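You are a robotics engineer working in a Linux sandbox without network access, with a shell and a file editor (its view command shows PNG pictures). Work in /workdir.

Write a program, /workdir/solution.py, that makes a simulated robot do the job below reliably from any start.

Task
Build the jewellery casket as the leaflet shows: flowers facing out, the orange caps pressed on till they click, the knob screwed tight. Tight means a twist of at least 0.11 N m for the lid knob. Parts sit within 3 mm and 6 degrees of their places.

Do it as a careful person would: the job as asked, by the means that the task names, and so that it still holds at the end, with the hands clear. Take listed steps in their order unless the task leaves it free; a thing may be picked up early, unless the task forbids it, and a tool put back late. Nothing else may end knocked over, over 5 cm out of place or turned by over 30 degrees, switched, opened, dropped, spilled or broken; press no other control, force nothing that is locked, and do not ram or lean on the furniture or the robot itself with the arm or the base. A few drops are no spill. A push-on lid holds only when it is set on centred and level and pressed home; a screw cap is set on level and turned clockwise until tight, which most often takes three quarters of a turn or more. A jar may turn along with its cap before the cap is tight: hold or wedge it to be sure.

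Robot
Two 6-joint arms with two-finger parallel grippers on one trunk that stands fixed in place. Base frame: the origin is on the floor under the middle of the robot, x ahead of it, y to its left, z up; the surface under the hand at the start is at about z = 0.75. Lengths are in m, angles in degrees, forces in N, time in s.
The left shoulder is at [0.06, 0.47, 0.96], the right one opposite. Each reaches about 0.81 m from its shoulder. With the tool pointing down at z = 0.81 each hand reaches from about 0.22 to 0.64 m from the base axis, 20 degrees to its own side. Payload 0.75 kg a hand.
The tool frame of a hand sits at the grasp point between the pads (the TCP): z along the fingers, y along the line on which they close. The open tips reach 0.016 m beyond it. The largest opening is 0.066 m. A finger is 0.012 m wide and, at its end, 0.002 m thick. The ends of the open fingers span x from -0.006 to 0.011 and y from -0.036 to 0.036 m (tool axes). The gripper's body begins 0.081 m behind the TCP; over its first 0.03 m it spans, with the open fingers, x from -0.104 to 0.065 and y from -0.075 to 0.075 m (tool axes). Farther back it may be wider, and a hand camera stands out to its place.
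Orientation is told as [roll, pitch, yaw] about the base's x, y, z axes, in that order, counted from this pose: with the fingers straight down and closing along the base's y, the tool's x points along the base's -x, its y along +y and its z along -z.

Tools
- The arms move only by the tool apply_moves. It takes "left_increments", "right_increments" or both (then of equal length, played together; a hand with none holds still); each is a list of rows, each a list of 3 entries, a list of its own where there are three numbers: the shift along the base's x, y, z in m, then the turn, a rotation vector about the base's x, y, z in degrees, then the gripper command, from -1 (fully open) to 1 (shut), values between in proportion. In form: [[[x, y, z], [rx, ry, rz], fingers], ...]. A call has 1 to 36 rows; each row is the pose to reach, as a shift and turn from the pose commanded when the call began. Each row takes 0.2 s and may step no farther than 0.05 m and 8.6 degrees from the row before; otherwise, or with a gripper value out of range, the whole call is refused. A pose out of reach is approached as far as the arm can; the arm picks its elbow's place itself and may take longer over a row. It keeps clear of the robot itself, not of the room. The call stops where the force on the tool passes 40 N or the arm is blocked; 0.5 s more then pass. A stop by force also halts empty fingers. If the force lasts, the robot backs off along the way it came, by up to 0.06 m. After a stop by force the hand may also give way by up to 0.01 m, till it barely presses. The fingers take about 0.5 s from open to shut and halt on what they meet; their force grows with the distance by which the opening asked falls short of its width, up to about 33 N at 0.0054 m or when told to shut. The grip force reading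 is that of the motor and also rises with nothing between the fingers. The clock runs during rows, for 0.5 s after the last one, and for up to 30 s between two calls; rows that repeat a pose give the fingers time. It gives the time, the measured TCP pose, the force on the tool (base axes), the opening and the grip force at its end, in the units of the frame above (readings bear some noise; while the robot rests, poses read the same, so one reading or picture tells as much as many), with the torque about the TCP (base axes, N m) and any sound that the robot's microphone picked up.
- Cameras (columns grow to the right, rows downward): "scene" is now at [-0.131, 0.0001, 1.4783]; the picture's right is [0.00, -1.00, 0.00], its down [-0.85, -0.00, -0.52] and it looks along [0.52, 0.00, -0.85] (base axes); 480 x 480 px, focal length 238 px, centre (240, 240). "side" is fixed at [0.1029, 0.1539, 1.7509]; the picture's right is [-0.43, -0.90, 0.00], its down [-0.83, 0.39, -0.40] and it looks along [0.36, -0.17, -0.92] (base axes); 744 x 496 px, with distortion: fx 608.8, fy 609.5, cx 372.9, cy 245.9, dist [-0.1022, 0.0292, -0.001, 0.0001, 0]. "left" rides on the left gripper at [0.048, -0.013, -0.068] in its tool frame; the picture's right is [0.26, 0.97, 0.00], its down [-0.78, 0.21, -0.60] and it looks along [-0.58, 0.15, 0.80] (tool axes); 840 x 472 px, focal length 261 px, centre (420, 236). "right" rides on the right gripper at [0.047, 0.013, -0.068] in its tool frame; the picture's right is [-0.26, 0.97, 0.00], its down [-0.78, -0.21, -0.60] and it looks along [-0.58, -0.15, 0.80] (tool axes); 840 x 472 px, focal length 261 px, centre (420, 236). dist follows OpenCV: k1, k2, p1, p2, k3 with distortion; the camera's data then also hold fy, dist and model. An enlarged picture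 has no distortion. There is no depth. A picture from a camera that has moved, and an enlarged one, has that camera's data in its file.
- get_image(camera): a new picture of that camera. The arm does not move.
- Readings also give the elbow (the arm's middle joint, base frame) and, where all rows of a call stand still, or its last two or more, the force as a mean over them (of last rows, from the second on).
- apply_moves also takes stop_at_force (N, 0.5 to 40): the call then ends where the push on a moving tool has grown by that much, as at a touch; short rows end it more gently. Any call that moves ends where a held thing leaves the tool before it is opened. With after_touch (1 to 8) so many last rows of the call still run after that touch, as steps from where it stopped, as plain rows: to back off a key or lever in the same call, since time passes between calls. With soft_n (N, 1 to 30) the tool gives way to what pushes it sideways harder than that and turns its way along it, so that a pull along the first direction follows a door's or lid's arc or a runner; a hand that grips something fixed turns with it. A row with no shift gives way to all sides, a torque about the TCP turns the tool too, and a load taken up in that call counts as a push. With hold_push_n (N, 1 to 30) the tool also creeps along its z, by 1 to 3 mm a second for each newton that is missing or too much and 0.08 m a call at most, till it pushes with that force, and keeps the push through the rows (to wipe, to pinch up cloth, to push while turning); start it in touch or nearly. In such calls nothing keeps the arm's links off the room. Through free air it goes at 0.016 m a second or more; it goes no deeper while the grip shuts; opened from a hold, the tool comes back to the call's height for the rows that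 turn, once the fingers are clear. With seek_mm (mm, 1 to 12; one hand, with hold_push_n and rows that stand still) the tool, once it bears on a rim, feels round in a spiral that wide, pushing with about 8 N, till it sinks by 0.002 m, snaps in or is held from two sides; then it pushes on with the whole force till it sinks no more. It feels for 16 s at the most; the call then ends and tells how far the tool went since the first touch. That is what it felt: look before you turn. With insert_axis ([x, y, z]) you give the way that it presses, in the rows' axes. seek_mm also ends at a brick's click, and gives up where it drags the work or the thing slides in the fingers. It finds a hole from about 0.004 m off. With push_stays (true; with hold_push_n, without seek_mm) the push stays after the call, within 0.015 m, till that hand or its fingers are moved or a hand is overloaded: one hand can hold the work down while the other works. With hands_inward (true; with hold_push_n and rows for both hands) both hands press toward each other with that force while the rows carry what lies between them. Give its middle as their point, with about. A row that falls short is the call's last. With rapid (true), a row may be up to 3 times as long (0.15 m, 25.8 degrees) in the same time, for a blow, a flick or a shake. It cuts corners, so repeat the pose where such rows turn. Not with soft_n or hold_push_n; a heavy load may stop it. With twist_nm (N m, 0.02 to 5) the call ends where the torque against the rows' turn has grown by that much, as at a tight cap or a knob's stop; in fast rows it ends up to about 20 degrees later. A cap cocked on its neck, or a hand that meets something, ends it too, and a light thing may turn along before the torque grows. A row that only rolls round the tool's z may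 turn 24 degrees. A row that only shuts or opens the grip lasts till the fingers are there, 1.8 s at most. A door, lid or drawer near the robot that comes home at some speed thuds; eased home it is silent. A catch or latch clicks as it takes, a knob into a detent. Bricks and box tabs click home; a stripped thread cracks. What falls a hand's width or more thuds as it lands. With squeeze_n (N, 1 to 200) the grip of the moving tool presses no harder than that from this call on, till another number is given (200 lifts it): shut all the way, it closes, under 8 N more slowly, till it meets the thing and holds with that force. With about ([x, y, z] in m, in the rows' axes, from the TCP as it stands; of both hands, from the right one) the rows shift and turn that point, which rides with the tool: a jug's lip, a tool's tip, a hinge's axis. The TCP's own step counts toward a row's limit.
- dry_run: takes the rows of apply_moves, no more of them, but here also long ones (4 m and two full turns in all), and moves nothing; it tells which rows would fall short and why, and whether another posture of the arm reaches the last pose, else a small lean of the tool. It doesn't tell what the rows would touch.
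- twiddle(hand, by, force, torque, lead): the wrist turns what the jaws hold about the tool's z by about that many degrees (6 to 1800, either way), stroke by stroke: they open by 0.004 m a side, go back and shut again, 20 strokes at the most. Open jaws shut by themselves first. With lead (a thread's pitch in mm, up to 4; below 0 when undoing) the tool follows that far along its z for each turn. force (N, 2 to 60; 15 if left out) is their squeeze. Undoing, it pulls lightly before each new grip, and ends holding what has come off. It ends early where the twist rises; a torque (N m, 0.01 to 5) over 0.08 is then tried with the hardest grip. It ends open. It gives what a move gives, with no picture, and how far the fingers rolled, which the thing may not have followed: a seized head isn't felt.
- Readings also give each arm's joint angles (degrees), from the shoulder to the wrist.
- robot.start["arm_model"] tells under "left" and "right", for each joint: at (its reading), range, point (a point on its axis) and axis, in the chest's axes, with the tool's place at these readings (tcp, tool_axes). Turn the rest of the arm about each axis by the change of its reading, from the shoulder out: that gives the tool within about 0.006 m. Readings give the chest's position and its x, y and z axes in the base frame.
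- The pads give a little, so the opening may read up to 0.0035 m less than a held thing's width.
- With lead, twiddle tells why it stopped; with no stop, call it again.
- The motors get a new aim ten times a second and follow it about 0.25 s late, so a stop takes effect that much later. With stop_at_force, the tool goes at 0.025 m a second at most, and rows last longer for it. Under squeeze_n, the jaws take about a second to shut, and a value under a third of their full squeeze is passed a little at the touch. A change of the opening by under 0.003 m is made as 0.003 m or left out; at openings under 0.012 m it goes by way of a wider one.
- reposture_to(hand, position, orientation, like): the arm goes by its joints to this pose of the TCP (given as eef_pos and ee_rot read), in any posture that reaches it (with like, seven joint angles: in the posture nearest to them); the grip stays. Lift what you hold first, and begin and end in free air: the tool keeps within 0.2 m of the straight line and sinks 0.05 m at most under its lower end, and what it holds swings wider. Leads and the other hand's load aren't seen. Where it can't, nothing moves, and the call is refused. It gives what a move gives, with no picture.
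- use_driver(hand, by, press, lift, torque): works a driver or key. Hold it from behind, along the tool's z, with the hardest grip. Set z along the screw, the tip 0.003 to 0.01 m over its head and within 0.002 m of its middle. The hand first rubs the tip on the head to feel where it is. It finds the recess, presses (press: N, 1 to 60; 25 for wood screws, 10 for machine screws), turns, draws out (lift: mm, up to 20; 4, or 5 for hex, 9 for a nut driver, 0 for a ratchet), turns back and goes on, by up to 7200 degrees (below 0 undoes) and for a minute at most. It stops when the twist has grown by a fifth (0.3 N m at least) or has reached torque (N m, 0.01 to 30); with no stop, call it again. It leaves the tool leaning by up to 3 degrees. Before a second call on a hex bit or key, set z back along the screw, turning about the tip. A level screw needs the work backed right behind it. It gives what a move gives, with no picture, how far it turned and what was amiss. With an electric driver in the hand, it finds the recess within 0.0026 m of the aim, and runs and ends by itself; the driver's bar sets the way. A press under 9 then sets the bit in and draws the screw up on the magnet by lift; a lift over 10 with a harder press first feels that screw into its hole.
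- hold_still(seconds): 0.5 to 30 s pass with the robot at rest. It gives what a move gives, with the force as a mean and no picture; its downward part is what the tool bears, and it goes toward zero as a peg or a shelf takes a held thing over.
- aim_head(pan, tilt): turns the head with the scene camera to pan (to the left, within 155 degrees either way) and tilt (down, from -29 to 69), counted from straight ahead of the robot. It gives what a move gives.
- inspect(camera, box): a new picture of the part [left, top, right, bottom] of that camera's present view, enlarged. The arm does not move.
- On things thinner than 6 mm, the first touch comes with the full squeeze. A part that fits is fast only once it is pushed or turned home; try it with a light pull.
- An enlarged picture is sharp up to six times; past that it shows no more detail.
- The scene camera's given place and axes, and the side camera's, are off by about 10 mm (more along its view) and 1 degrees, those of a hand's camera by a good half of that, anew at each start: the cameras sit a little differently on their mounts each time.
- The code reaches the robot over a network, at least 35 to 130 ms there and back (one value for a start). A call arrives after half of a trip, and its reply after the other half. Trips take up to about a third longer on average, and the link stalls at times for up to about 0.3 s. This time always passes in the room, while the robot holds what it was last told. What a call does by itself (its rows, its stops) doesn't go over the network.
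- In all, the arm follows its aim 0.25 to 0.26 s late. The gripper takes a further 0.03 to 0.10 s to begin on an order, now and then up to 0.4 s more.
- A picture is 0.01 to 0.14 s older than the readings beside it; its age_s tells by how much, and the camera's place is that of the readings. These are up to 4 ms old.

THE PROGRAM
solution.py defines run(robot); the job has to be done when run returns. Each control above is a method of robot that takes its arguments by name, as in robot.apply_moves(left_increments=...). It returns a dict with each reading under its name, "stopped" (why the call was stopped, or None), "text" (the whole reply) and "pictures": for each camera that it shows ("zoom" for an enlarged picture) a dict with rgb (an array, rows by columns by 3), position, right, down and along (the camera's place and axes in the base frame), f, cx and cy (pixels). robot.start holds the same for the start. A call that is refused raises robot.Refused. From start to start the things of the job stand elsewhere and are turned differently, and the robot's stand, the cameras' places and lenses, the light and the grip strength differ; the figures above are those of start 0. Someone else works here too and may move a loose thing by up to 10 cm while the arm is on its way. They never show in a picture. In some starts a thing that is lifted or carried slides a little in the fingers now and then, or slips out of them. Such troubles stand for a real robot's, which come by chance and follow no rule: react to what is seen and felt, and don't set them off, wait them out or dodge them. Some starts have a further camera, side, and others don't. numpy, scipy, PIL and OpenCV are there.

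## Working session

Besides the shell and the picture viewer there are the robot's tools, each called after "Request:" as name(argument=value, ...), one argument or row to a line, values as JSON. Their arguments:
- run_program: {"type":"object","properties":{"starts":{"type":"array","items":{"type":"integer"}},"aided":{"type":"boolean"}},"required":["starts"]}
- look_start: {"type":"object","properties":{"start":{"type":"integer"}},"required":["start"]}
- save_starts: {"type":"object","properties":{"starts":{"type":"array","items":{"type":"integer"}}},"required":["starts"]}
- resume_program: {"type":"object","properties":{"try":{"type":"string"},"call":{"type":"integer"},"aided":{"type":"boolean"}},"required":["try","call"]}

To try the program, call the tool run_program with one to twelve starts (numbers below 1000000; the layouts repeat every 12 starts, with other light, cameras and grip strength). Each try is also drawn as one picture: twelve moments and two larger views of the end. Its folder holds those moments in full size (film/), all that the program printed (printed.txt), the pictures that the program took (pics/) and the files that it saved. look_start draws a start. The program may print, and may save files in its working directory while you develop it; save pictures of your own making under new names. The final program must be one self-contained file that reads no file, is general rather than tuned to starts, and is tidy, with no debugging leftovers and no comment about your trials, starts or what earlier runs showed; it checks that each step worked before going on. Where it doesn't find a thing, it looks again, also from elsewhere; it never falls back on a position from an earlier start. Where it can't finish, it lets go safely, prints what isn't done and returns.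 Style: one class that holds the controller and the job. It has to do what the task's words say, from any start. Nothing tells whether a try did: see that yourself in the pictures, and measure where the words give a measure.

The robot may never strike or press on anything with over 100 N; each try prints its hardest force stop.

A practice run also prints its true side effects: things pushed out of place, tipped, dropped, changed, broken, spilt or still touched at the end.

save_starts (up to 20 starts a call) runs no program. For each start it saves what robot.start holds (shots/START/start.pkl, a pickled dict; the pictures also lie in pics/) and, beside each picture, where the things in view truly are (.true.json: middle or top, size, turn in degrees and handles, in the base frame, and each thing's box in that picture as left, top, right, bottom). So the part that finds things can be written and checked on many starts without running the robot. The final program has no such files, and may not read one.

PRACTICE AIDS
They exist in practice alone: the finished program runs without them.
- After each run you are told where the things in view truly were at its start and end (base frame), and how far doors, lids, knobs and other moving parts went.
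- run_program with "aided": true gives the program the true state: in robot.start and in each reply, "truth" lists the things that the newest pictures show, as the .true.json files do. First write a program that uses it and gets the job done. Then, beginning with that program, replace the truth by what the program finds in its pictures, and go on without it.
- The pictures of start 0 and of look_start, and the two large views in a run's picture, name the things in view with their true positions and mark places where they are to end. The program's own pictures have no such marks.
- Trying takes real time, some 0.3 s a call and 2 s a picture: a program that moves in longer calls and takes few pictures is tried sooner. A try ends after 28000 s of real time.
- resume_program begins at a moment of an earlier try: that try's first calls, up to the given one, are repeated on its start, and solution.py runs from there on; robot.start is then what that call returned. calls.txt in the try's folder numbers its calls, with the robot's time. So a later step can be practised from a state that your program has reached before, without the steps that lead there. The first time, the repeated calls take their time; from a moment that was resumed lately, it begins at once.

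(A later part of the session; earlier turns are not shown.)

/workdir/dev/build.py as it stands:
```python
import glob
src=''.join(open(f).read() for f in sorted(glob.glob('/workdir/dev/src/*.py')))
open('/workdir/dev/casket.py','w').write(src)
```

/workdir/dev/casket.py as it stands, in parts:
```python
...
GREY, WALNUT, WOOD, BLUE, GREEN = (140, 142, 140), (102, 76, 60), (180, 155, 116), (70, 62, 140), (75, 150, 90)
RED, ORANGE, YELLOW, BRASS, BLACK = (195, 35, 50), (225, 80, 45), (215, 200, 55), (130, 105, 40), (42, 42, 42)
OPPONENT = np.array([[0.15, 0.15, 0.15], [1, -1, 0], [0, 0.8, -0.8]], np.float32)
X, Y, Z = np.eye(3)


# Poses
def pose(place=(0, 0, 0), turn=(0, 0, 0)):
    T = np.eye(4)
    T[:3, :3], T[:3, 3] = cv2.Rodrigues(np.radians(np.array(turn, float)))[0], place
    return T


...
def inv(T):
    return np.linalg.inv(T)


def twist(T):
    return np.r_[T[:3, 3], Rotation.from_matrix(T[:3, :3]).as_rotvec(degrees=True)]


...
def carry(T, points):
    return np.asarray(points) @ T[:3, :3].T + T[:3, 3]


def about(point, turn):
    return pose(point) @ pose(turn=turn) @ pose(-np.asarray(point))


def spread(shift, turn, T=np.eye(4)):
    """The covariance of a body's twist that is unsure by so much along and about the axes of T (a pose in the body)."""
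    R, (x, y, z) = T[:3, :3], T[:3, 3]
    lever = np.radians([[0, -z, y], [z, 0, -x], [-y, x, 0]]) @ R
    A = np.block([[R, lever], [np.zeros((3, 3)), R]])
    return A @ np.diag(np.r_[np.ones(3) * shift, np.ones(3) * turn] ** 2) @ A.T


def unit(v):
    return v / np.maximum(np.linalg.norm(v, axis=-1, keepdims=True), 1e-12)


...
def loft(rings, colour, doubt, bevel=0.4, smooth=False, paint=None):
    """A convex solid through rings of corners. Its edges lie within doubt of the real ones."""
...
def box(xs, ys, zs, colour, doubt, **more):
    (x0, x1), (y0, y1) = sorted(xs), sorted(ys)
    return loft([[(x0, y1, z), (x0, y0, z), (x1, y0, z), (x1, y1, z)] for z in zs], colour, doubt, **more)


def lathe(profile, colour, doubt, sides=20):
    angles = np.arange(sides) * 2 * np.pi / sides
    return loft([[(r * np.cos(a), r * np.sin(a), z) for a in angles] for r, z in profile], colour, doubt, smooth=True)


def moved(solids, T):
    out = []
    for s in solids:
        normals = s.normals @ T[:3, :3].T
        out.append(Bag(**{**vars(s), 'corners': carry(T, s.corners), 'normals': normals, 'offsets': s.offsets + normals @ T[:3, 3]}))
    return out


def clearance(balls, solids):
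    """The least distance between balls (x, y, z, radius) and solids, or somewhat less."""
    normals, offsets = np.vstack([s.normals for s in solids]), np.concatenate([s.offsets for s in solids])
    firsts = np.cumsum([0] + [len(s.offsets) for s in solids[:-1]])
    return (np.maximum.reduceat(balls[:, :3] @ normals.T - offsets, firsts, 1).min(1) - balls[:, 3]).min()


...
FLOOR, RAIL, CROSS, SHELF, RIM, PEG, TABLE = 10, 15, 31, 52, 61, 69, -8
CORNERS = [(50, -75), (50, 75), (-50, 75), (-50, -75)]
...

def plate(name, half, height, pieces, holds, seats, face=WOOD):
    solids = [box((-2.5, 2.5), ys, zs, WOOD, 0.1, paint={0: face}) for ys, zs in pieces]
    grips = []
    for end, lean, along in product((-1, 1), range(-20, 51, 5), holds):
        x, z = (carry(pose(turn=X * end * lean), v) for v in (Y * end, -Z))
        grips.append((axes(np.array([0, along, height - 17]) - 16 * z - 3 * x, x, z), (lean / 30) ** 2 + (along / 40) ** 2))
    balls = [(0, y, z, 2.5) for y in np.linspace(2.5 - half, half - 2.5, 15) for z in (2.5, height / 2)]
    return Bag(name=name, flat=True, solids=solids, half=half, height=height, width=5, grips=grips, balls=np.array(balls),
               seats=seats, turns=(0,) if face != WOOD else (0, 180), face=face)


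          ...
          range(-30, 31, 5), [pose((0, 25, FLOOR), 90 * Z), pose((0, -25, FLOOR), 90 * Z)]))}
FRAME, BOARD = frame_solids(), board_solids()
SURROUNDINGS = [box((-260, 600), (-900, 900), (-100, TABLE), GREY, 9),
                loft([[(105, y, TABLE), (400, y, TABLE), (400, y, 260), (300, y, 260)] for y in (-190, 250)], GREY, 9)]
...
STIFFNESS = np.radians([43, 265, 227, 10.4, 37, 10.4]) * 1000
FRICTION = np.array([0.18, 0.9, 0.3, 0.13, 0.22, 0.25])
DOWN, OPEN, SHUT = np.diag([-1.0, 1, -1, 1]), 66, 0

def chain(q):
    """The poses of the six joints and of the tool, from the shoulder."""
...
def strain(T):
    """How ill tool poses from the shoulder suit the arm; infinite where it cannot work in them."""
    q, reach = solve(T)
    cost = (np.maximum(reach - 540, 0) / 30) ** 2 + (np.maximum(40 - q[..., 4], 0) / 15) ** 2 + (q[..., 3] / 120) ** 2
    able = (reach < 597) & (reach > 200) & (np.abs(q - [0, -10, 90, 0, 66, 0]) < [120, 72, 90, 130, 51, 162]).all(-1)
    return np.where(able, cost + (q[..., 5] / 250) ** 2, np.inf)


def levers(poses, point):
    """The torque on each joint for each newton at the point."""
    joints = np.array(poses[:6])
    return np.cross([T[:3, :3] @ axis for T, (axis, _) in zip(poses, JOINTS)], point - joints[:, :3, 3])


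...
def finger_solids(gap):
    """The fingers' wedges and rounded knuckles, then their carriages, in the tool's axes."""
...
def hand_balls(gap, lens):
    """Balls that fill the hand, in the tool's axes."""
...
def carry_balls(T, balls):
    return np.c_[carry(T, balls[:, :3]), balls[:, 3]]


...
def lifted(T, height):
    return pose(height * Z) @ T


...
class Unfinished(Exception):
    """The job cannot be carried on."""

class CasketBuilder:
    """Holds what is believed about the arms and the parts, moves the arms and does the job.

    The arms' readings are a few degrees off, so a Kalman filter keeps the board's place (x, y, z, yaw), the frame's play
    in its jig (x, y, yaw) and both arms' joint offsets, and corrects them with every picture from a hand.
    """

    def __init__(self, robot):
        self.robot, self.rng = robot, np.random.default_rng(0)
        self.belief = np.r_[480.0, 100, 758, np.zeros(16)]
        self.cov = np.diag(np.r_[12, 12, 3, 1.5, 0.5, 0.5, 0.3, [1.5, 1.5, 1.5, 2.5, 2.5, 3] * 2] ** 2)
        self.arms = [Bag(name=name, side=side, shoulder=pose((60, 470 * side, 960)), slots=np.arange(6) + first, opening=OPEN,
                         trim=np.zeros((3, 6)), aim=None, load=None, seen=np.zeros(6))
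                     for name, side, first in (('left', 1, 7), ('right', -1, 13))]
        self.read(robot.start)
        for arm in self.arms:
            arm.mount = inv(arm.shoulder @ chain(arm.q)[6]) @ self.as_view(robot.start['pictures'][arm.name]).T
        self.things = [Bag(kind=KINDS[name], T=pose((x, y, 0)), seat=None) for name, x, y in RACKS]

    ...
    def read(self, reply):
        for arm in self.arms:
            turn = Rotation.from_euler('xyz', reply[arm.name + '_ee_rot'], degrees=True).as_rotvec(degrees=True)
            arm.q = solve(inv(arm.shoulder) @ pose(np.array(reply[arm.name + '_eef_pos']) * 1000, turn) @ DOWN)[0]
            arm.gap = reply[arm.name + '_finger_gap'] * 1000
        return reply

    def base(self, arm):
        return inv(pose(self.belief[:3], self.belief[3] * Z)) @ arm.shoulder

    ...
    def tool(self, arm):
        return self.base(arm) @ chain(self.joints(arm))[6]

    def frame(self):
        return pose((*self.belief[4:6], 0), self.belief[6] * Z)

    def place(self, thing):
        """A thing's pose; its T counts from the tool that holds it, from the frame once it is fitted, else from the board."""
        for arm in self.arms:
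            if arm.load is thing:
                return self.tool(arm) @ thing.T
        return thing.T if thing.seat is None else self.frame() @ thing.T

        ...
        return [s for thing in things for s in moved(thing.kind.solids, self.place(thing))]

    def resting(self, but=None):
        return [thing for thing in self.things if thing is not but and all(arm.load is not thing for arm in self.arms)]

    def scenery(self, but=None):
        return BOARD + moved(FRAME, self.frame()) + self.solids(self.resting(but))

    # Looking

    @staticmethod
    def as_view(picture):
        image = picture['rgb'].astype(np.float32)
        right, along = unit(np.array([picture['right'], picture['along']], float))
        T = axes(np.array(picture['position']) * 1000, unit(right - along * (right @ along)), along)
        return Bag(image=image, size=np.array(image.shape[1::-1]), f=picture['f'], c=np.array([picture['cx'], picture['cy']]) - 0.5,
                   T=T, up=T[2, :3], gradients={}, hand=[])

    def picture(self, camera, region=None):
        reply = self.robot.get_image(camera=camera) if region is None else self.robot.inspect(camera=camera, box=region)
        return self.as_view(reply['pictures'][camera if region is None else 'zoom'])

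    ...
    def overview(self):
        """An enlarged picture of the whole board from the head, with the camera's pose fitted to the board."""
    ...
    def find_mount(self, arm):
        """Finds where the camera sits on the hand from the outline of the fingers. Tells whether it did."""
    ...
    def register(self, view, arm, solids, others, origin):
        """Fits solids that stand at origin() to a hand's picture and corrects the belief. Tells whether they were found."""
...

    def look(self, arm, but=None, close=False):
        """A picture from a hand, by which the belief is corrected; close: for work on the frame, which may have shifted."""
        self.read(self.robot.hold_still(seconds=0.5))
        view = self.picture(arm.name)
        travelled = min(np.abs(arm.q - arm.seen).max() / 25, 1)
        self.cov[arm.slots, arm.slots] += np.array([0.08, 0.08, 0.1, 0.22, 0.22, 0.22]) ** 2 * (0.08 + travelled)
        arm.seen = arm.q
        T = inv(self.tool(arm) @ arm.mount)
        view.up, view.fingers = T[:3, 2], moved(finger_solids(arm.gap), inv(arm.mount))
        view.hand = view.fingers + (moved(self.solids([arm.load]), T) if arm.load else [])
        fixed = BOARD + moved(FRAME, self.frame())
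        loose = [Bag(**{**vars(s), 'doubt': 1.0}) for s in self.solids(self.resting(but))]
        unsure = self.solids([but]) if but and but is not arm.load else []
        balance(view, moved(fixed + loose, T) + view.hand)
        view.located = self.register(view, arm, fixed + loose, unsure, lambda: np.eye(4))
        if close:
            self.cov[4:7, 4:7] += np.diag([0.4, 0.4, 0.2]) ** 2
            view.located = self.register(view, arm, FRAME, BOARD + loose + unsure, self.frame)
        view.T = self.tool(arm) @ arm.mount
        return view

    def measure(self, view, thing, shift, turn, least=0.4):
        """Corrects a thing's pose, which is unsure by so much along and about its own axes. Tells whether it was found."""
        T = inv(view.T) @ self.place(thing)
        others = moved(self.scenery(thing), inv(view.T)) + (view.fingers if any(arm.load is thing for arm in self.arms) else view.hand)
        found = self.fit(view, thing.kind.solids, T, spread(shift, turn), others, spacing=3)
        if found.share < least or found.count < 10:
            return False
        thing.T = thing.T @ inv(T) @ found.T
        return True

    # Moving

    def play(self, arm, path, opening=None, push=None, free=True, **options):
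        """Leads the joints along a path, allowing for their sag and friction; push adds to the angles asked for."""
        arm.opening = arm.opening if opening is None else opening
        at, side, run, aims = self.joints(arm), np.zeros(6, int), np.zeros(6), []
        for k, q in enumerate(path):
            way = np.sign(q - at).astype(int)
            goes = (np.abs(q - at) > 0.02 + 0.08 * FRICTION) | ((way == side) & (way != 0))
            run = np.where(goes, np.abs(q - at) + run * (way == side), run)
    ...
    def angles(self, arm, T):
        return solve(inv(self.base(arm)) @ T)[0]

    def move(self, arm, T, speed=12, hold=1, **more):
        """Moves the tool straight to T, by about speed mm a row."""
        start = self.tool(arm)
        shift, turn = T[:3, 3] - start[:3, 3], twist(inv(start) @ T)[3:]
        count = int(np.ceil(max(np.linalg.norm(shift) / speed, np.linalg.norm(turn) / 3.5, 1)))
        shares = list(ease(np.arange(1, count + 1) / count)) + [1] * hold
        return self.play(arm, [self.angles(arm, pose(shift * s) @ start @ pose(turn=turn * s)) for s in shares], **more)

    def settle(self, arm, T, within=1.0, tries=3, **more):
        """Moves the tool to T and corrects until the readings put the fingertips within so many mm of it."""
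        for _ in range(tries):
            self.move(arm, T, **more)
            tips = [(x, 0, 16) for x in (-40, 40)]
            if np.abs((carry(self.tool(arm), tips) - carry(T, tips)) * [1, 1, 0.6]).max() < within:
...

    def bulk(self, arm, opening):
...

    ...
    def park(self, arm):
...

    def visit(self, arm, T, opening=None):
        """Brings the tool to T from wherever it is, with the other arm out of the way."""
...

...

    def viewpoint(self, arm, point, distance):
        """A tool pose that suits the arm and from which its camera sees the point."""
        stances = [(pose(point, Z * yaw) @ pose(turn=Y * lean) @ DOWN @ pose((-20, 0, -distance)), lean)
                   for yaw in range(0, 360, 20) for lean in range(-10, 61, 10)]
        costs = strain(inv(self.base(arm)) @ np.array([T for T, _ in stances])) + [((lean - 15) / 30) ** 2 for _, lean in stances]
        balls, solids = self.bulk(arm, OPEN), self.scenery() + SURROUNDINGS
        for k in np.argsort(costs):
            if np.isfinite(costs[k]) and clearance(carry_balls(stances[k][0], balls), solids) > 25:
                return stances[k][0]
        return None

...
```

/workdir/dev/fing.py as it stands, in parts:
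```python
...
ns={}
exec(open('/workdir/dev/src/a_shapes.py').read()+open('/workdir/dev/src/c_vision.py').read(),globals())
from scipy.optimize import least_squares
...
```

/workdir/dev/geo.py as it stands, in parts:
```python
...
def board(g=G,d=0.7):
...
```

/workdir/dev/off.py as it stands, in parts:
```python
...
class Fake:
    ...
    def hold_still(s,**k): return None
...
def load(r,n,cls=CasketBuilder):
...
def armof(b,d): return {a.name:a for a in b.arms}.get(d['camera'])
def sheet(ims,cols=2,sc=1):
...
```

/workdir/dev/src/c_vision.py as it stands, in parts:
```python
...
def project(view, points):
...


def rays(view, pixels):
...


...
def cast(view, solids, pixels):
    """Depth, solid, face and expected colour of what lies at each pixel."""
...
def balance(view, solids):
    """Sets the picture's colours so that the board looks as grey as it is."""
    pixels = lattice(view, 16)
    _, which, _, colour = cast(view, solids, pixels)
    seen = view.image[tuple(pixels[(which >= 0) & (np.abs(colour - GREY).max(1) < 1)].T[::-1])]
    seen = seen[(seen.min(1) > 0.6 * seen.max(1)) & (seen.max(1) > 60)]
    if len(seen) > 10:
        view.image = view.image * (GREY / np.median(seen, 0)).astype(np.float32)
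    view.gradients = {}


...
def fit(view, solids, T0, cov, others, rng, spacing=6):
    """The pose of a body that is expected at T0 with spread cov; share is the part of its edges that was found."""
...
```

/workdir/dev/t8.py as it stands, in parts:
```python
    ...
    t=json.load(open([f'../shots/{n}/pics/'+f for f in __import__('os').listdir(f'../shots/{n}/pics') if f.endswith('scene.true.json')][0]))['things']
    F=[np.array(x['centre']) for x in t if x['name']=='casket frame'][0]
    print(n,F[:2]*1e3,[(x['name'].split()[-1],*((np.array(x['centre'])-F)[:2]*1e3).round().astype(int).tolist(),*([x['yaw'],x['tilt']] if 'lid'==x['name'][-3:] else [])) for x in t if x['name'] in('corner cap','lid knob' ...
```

View /tmp/s.png

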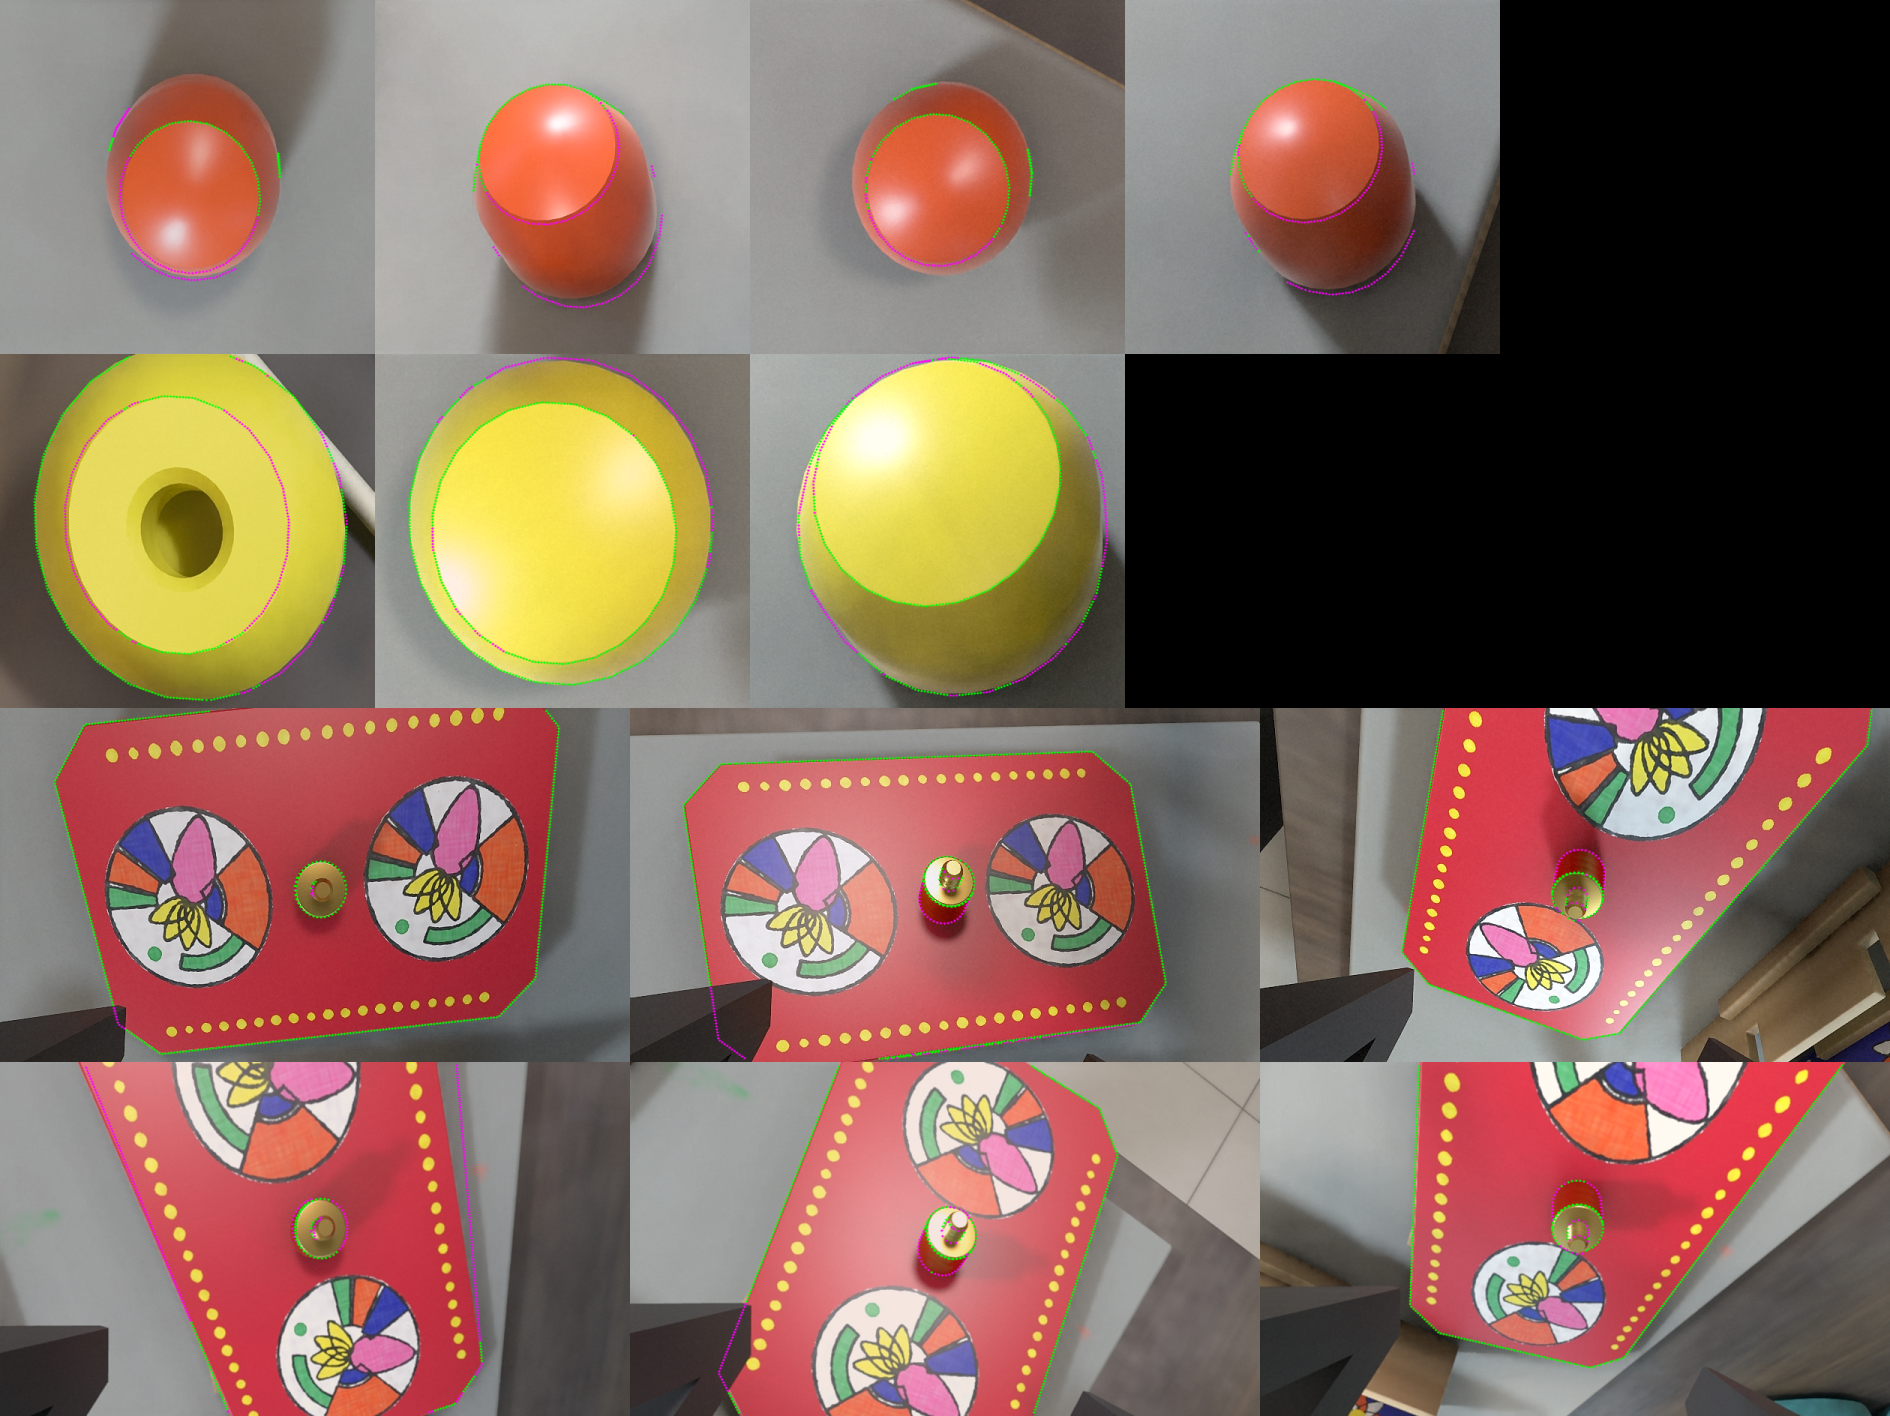

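```bash
cd /workdir/dev; python3 - <<'EOF'
from off import *
def im(r,n): return list(load(r,n)[1]['reply']['pictures'].values())[0]['rgb']
g=lambda i:((i/255)**.7*255).astype(np.uint8)
a=im('011_start2',35)[330:472,380:760]; b=im('010_start5',65)[180:322,560:840]; c=im('011_start9',42)[330:472,100:480]; d=im('011_start2',42)[300:442,180:560]
sheet([g(a),g(b),g(c),g(d)],2,2)
EOF
```

```text
(no output)
```

View /tmp/s.png

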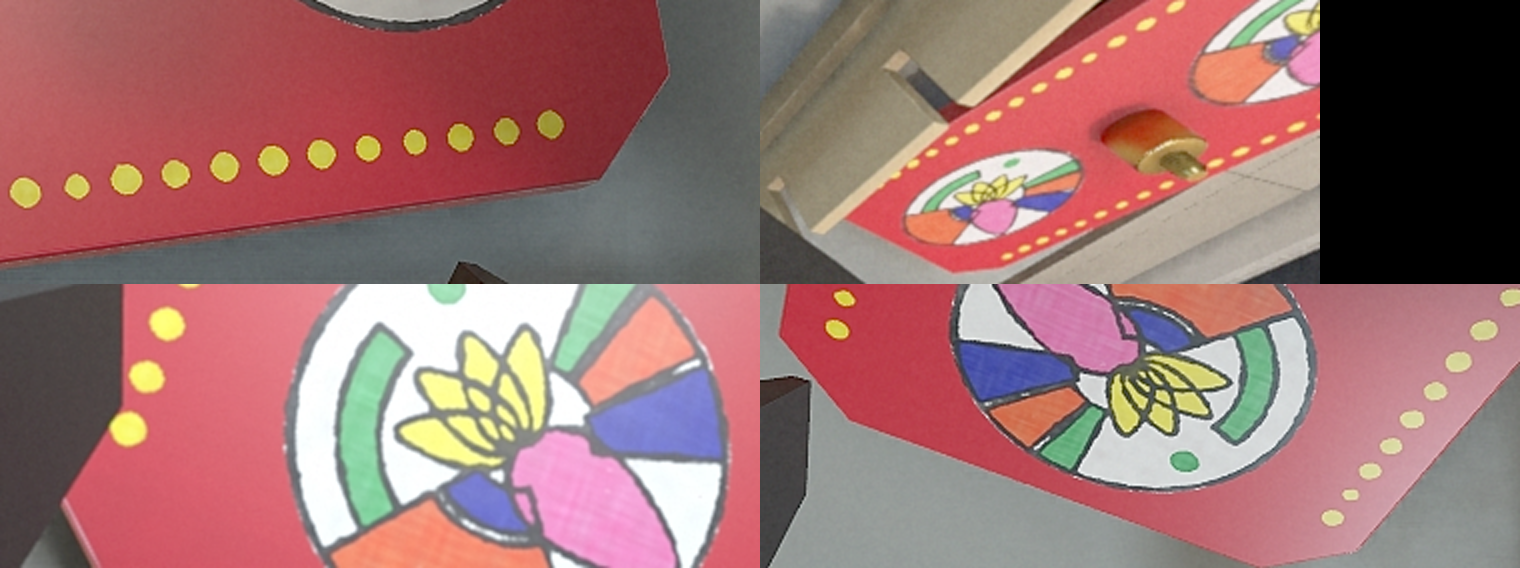

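```bash
cd /workdir
cd dev; cat > t13.py <<'EOF'
from off import *
import json
def hsv(im): return cv2.cvtColor(np.ascontiguousarray(im/255,np.float32),cv2.COLOR_RGB2HSV)
for n in range(12):
    s=pickle.load(open(f'../shots/{n}/start.pkl','rb'))
    if 'side' not in s['pictures']: continue
    t=json.load(open(glob.glob(f'../shots/{n}/pics/*side.true.json')[0]))['things']; im=s['pictures']['side']['rgb']; H=hsv(im); out=[]
    for nm in ('painted lid','lid knob','corner cap','long painted panel','short painted panel'):
        x=[x for x in t if x['name']==nm and 'box' in x]
        if x:
            l,tp,r,bt=x[0]['box']; h=H[tp:bt,l:r].reshape(-1,3); h=h[(h[:,1]>.4)&(h[:,2]>.15)]
            if len(h): out.append(f"{nm[:6]} {np.percentile((h[:,0]+30)%360-30,[15,50,85]).round()} s{np.median(h[:,1]):.2f}")
    print(n,*out)
for r,n in (('011_start2',27),('011_start9',41),('011_start2',49),('011_start9',21),('011_start9',27),('011_start9',62),('011_start9',74),('011_start2',20)):
    b,d=load(r,n); v=b.look(armof(b,d)); H=hsv(v.image); h=H[(H[...,1]>.55)&(H[...,2]>.2)]; hh=(h[:,0]+30)%360-30
    print(r,n,np.histogram(hh,np.arange(-30,75,5))[0])
    if n==27 and r[-1]=='2':
        for nm,m in (('pink',(np.abs(H[...,0]-325)<14)&(H[...,1]>.3)),('yellow',(np.abs(H[...,0]-55)<10)&(H[...,1]>.5))):
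            px=np.argwhere(m)[:,::-1]; ray=rays(v,px)@v.T[:3,:3].T; P=v.T[:3,3]+ray*((15-v.T[2,3])/ray[:,2])[:,None]-[-129.5,225,0]
            for sg in (-1,1):
                q=P[(np.abs(P[:,0])<25)&(np.abs(P[:,1]-36*sg)<22)]; print(nm,len(q),np.median(q,0),q.std(0))
EOF
python3 t13.py
```

```text
0 painte [-7. -5.  6.] s0.70 lid kn [52. 57. 58.] s0.58 corner [10. 11. 11.] s0.65 long p [236. 241. 255.] s0.57 short  [ 92. 127. 133.] s0.52
1 painte [-6. -4. 13.] s0.78 lid kn [57. 61. 64.] s0.64 corner [ 9. 11. 12.] s0.60 long p [235. 243. 256.] s0.53 short  [ 37. 115. 130.] s0.48
2 painte [-6. -4. 14.] s0.76 lid kn [49. 50. 53.] s0.60 corner [10. 11. 11.] s0.65 long p [ 30. 242. 258.] s0.51 short  [ 33.  97. 121.] s0.48
3 painte [-5. -4. 14.] s0.72 lid kn [53. 58. 61.] s0.67 corner [12. 13. 15.] s0.68 long p [ 37. 239. 250.] s0.56 short  [ 92. 125. 134.] s0.49
4 painte [-8. -6.  9.] s0.73 lid kn [55. 58. 61.] s0.66 corner [ 9. 10. 11.] s0.64 long p [ 37. 240. 251.] s0.60 short  [110. 127. 137.] s0.49
5 painte [-14.  -8. 202.] s0.57 lid kn [82. 84. 86.] s0.46 corner [ 7.  8. 10.] s0.44 long p [203. 206. 219.] s0.44 short  [157. 201. 205.] s0.42
6 painte [-5. -2. 11.] s0.65 lid kn [50. 55. 57.] s0.71 corner [11. 12. 13.] s0.67 long p [36. 38. 39.] s0.41 short  [42. 43. 43.] s0.42
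7 painte [-5. -3.  7.] s0.75 lid kn [54. 58. 60.] s0.67 corner [10. 11. 12.] s0.66 long p [ 37. 240. 255.] s0.55 short  [112. 126. 135.] s0.48
8 painte [-5. -3. 14.] s0.68 lid kn [53. 59. 60.] s0.59 corner [10. 11. 11.] s0.61 long p [237. 242. 251.] s0.52 short  [ 37. 120. 128.] s0.48
9 painte [-9. -7. 14.] s0.75 lid kn [56. 60. 63.] s0.64 corner [ 7.  9. 10.] s0.63 long p [234. 239. 253.] s0.59 short  [125. 132. 138.] s0.55
10 painte [-3. -2. 13.] s0.76 lid kn [50. 54. 58.] s0.65 corner [12. 13. 14.] s0.67 long p [ 31. 240. 255.] s0.50 short  [ 98. 113. 121.] s0.48
11 painte [-5. -3. 25.] s0.73 lid kn [52. 57. 58.] s0.62 corner [11. 11. 12.] s0.62 long p [ 30. 239. 255.] s0.48 short  [ 36.  90. 117.] s0.46
011_start2 27 [   68     7     8     8  6483 17129  1334  1197  3319   892   965   490   466   515   250   709   423   323     1     0]
pink 730 [-10.92 -35.84  15.  ] [5.7  3.98 0.  ]
pink 734 [-10.67  43.74  15.  ] [6.03 3.9  0.  ]
yellow 368 [  5.2  -42.74  15.  ] [3.53 4.61 0.  ]
yellow 392 [ 5.67 36.73 15.  ] [3.64 4.47 0.  ]
011_start9 41 [    0     0     0     1   789 15843   741  1052  2173   307   283   223   104   122   190   411   418     1     0     0]
011_start2 49 [   1    3  246  170   23 1759 1557 1827 5394  437 1677  551 1038  422  198  530   74    1    0    0]
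011_start9 21 [   0    0   69   14    0    5   34  432 2027   25   36   82   47  120 6658 2412    0    0    0    0]
011_start9 27 [   0    0    0    0    0    0   11 1194 3363    5   10   72   57  392  116   26    3    0    0    0]
011_start9 62 [   0   97  799    5    0    0    2  461  758  414 3389  368    8   10   53  665 1946  414    1    0]
011_start9 74 [   0    0    0    0    0    0    7  493 1268 1203 5949  427    2    0    8  636 2408   65    0    0]
011_start2 20 [   0    0    0    0  343  325    3   97 1034    2    0  429  570  147  852  842 2523  719    0    0]
```

```bash
cd /workdir/dev; cp -r src /tmp/src_old; python3 - <<'EOF'
p='src/b_parts.py'; s=open(p).read()
a=s.index("def plate("); b=s.index("FRAME, BOARD = ")
new='''def pinch(point, bite, yaw, lean):
    """The tool's pose that has the point between its pads, bite from their tips; it leans so that its camera is on top."""
    return pose(point, Z * yaw) @ pose(turn=Y * lean) @ DOWN @ pose((-3.2, 0, bite - 16.5))


def make_kind(name, style, solids, balls, width, grips, seats, tint, spins=(0,), tilts=(), host=None, **more):
    """grips: tool poses with their costs; spins: turns about z that leave the part the same; tilts: how else it may be put down."""
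    corners = np.vstack([s.corners for s in solids])
    return Bag(name=name, style=style, solids=solids, balls=np.array(balls), width=width, seats=seats, tint=tint, tilts=tilts, host=host,
               corners=corners, half=corners[:, 1].max(), height=corners[:, 2].max(), costs=np.tile([cost for _, cost in grips], len(spins)),
               grips=np.array([pose(turn=Z * spin) @ G for spin in spins for G, _ in grips]), classes=np.tile(range(len(grips)), len(spins)), **more)


def plate(name, pieces, holds, seats, face=WOOD, tint=(38, 12, 0.2), host=None):
    solids = [box((-2.5, 2.5), ys, zs, WOOD, 0.1, paint={0: face}) for ys, zs in pieces]
    half, height = np.max(pieces, (0, 2))
    grips = [(pinch((0, along, height - depth), 0, yaw, lean), (lean / 30) ** 2 + (along / 40) ** 2 + (17 - depth) / 6)
             for yaw, lean, along, depth in product((-90, 90), range(-20, 56, 5), holds, (17, 11))]
    balls = [(0, y, z, 2.5) for y in np.linspace(2.5 - half, half - 2.5, 15) for z in (2.5, height / 2)]
    return make_kind(name, 'plate', solids, balls, 5, grips, seats, tint, host=host, painted=face != WOOD)


def barrel(name, profile, colour, tint, bore, bite, seats, host=None):
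    radius, middle = max(profile)
    grips = [(pinch((0, 0, middle), bite, 0, lean), ((lean - 5) / 35) ** 2) for lean in range(-150, 151, 10)]
    return make_kind(name, 'barrel', [lathe(profile, colour, 0.12, 24)], [(0, 0, middle, radius + 1)], 2 * radius, grips, seats, tint,
                     range(0, 360, 15), (10, 90, 100), host, bore=bore, rim=profile[0][0])


def lid():
    ring = [(46.5, 59.5), (34.5, 71.5), (-34.5, 71.5), (-46.5, 59.5), (-46.5, -59.5), (-34.5, -71.5), (34.5, -71.5), (46.5, -59.5)]
    solids = [loft([[(x, y, z) for x, y in ring] for z in (0, 5)], RED, 0.1), lathe([(7.5, 5), (7.5, 17)], RED, 0.2, paint={-1: BRASS}),
              lathe([(3, 17), (3, 25)], BRASS, 0.3, 10)]
    grips = [(pinch((0, 0, 10), 0, yaw, lean), ((lean - 10) / 30) ** 2) for yaw in range(0, 360, 10) for lean in range(-20, 46, 5)]
    balls = [(x, y, 4, 4) for x in np.linspace(-42, 42, 7) for y in np.linspace(-67, 67, 11)]
    return make_kind('lid', 'lid', solids, balls, 15, grips, [pose((0, 0, SHELF))], (-5, 9, 0.45))


RACKS = [('long panel', 15, 225), ('long panel', 70, 225), ('short panel', 10, -175), ('short panel', 70, -175),
         ('long divider', -40, 225), ('short divider', 10, -300), ('short divider', 70, -300)]
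KINDS = {kind.name: kind for kind in (
    plate('long panel', [((-70.4, 70.4), (0, 50.8))], range(-48, 49, 12),
          [pose((50, 0, FLOOR), 180 * Z), pose((-50, 0, FLOOR))], BLUE, (242, 22, 0.25)),
    plate('short panel', [((-45.4, 45.4), (0, 50.8))], range(-27, 28, 9),
          [pose((0, 75, FLOOR), -90 * Z), pose((0, -75, FLOOR), 90 * Z)], GREEN, (128, 28, 0.25)),
    plate('long divider', [((-71.5, 71.5), (0, 21))] + [(ys, (21, 41.8)) for ys in ((-71.5, -28), (-22, 22), (28, 71.5))],
          (-45, -8, 0, 8, 45), [pose((0, 0, FLOOR))]),
    plate('short divider', [((-46.4, 46.4), (21, 41.8)), ((-46.4, -3), (0, 21)), ((3, 46.4), (0, 21))],
          (-30, -25, -20, -15, 15, 20, 25, 30), [pose((0, 25, FLOOR), 90 * Z), pose((0, -25, FLOOR), 90 * Z)], host='long divider'),
    barrel('cap', [(6.1, 0), (7.1, 2.2), (7.8, 5.4), (8, 9), (7.7, 12.6), (6.85, 15.8), (5.85, 18)], ORANGE, (11, 9, 0.5), 2.6, 3.5,
           [pose((x, y, RIM)) for x, y in CORNERS]),
    lid(),
    barrel('knob', [(8.8, 0), (11, 2.6), (12.6, 6.6), (13, 11), (12.7, 15.4), (11.3, 19.4), (9.7, 22)], YELLOW, (57, 13, 0.45), 3.1, 5,
           [pose((0, 0, SHELF + 17))], host='lid'))}
'''
s=s[:a]+new+s[b:]
s=s.replace("DOWN, OPEN, SHUT = np.diag([-1.0, 1, -1, 1]), 66, 0","OPEN, SHUT = 66, 0")
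s=s.replace("(reach < 597)","(reach < 599)")
open(p,'w').write(s)
p='src/a_shapes.py'; s=open(p).read()
s=s.replace("X, Y, Z = np.eye(3)\n","X, Y, Z = np.eye(3)\nDOWN = np.diag([-1.0, 1, -1, 1])\n")
s=s.replace("def lathe(profile, colour, doubt, sides=20):","def lathe(profile, colour, doubt, sides=20, **more):").replace("colour, doubt, smooth=True)","colour, doubt, smooth=True, **more)")
s=s.replace('''def spread(''','''def along(place, axis):
    """A pose whose z is the axis and whose y is level."""
    return pose(place, Z * np.degrees(np.arctan2(axis[1], axis[0]))) @ pose(turn=Y * np.degrees(np.arccos(np.clip(axis[2], -1, 1))))


def spread(''')
open(p,'w').write(s)
p='src/b_parts.py'; s=open(p).read()
s=s.replace("pinch((0, along, height - depth), 0, yaw, lean), (lean / 30) ** 2 + (along / 40) ** 2","pinch((0, y, height - depth), 0, yaw, lean), (lean / 30) ** 2 + (y / 40) ** 2").replace("for yaw, lean, along, depth in","for yaw, lean, y, depth in")
open(p,'w').write(s)
p='src/c_vision.py'; s=open(p).read()
s=s.replace('''    if len(seen) > 10:
        view.image = view.image * (GREY / np.median(seen, 0)).astype(np.float32)
    view.gradients = {}
''','''    view.gain = (GREY / np.median(seen, 0)).astype(np.float32) if len(seen) > 10 else 1
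    view.image, view.gradients = view.image * view.gain, {}


def sample(view, points):
    """The picture's colours at the points."""
    return cv2.remap(view.image, project(view, points)[None].astype(np.float32), None, cv2.INTER_LINEAR)[0]


def tinted(colours, tint):
    """Which colours have the tint: a hue, how far from it they may lie, and their least saturation."""
    hue, saturation, value = cv2.split(cv2.cvtColor(np.float32(colours / 255), cv2.COLOR_RGB2HSV))
    return (np.abs((hue - tint[0] + 180) % 360 - 180) < tint[1]) & (saturation > tint[2]) & (value > 0.13)


def cover(view, solids, margin=0):
    """The mask of the pixels that the solids cover."""
    mask = np.zeros(view.size[::-1], np.uint8)
    for s in solids:
        if s.corners[:, 2].max() > 5:
            uv = project(view, np.maximum(s.corners, [-np.inf, -np.inf, 5]))
            cv2.fillConvexPoly(mask, cv2.convexHull(uv.round().astype(np.int32)), 1)
    return cv2.dilate(mask, np.ones((2 * margin + 1,) * 2)) > 0


def patches(mask, bridge):
    """The convex outlines of the mask's patches, with gaps of so many pixels bridged."""
    closed = cv2.morphologyEx(mask.astype(np.uint8), cv2.MORPH_CLOSE, np.ones((bridge + 1, bridge + 1)))
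    contours = cv2.findContours(closed, cv2.RETR_EXTERNAL, cv2.CHAIN_APPROX_NONE)[0]
    return [cv2.convexHull(c)[:, 0].astype(np.float32) for c in contours if cv2.contourArea(c) > 8]
''')
open(p,'w').write(s)

p='src/d_job.py'; s=open(p).read()
s=s.replace('''class CasketBuilder:''','''class Setback(Exception):
    """A step did not work and has to be tried anew."""


class CasketBuilder:''')
s=s.replace("T=pose((x, y, 0)), seat=None) for name","T=pose((x, y, 0)), seat=None) for name")
a=s.index("    def look(self"); b=s.index("    # Moving")
s=s[:a]+'''    def look(self, arm, but=None, close=False):
        """A picture from a hand, by which the belief is corrected; close: for work on the frame, which may have shifted."""
        self.read(self.robot.hold_still(seconds=0.5))
        view = self.picture(arm.name)
        travelled = min(np.abs(arm.q - arm.seen).max() / 25, 1)
        self.cov[arm.slots, arm.slots] += np.array([0.08, 0.08, 0.1, 0.22, 0.22, 0.22]) ** 2 * (0.08 + travelled)
        arm.seen = arm.q
        T = inv(self.tool(arm) @ arm.mount)
        view.up, view.fingers = T[:3, 2], moved(finger_solids(arm.gap), inv(arm.mount))
        view.hand = view.fingers + (moved(self.solids([arm.load]), T) if arm.load else [])
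        known = [t for t in self.resting(but) if t.kind.style == 'plate' or t.seat is not None]
        fixed, rough = BOARD + moved(FRAME, self.frame()), [Bag(**{**vars(s), 'doubt': 1.0}) for s in self.solids(known)]
        unsure = self.solids([t for t in self.resting() if all(t is not other for other in known)])
        balance(view, moved(fixed + rough + unsure, T) + view.hand)
        view.located = self.register(view, arm, fixed + rough, unsure, lambda: np.eye(4))
        if close:
            self.cov[4:7, 4:7] += np.diag([0.4, 0.4, 0.2]) ** 2
            view.located = self.register(view, arm, FRAME, BOARD + rough + unsure, self.frame)
        view.T = self.tool(arm) @ arm.mount
        return view

    def enlarge(self, view, point, radius):
        """An enlarged part of a view, taken while its camera has not moved, that shows the ball about the point."""
        point = carry(inv(view.T), point)
        half = view.size / view.size[1] * np.clip(radius * view.f / max(point[2], 1), view.size[1] / 10, view.size[1] / 2 - 1)
        corner = np.clip(project(view, point) - half, 0, view.size - 2 * half - 1)
        zoom = self.picture(view.camera, [int(v) for v in (*corner, *(corner + 2 * half))])
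        return Bag(**{**vars(view), 'image': zoom.image * view.gain, 'size': zoom.size, 'f': zoom.f, 'c': zoom.c, 'gradients': {}})

    def measure(self, view, thing, cov, least=0.45):
        """Corrects a thing's pose, which has the spread cov. Tells whether the thing was found."""
        T = inv(view.T) @ self.place(thing)
        others = moved(self.scenery(thing), inv(view.T)) + (view.fingers if any(arm.load is thing for arm in self.arms) else view.hand)
        found = self.fit(view, thing.kind.solids, T, cov, others, 0.6, spacing=3)
        if found.share < least or found.count < 10:
            return False
        thing.T = thing.T @ inv(T) @ found.T
        return True

    # Finding

    @staticmethod
    def middle(thing):
        return carry(thing.T, Z * thing.kind.height / 2)

    @staticmethod
    def ground(view, pixels, height):
        """Where the pixels' rays are so high over the board or, beside it, over the table."""
        ray = rays(view, pixels) @ view.T[:3, :3].T
        on = [view.T[:3, 3] + ray * ((height + z - view.T[2, 3]) / np.minimum(ray[:, 2:], -1e-3)) for z in (0, TABLE)]
        return on[0] if (np.abs(on[0].mean(0)[:2] - [-45, 0]) < [158, 373]).all() else on[1]

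    def sight(self, view, kind, but=None):
        """Rough poses of the loose caps, knobs or lids in a view that are not yet known, the likeliest first."""
        taken = cover(view, moved(self.solids(self.resting(but)) + SURROUNDINGS[1:], inv(view.T)) + view.hand, 1)
        found = []
        for hull in patches(tinted(view.image, kind.tint) & ~taken, 2):
            points = self.ground(view, hull, 15 if kind.style == 'lid' else kind.height / 2)
            (x, y), sides, yaw = cv2.minAreaRect(np.float32(points[:, :2]))
            if kind.style == 'lid':
                T, size = pose((x, y, 10), Z * (yaw + 90 * (sides[0] > sides[1]))), np.prod(sides) / (143 * 93)
            else:
                T = pose((x, y, points[0, 2] - kind.height / 2))
                size = cv2.contourArea(hull) / cover(view, moved(kind.solids, inv(view.T) @ T)).sum().clip(1)
            if -280 < x < 210 and abs(y) < 480 and 0.3 < size < 2.4:
                found.append((abs(np.log(size)) + 0.5 * (T[2, 3] < 0), T))
        return [T for _, T in sorted(found, key=lambda pair: pair[0])]

    def survey(self):
        """Finds the loose lid, knob and caps from the head."""
        for arm in self.arms:
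            self.park(arm)
        view = self.overview()
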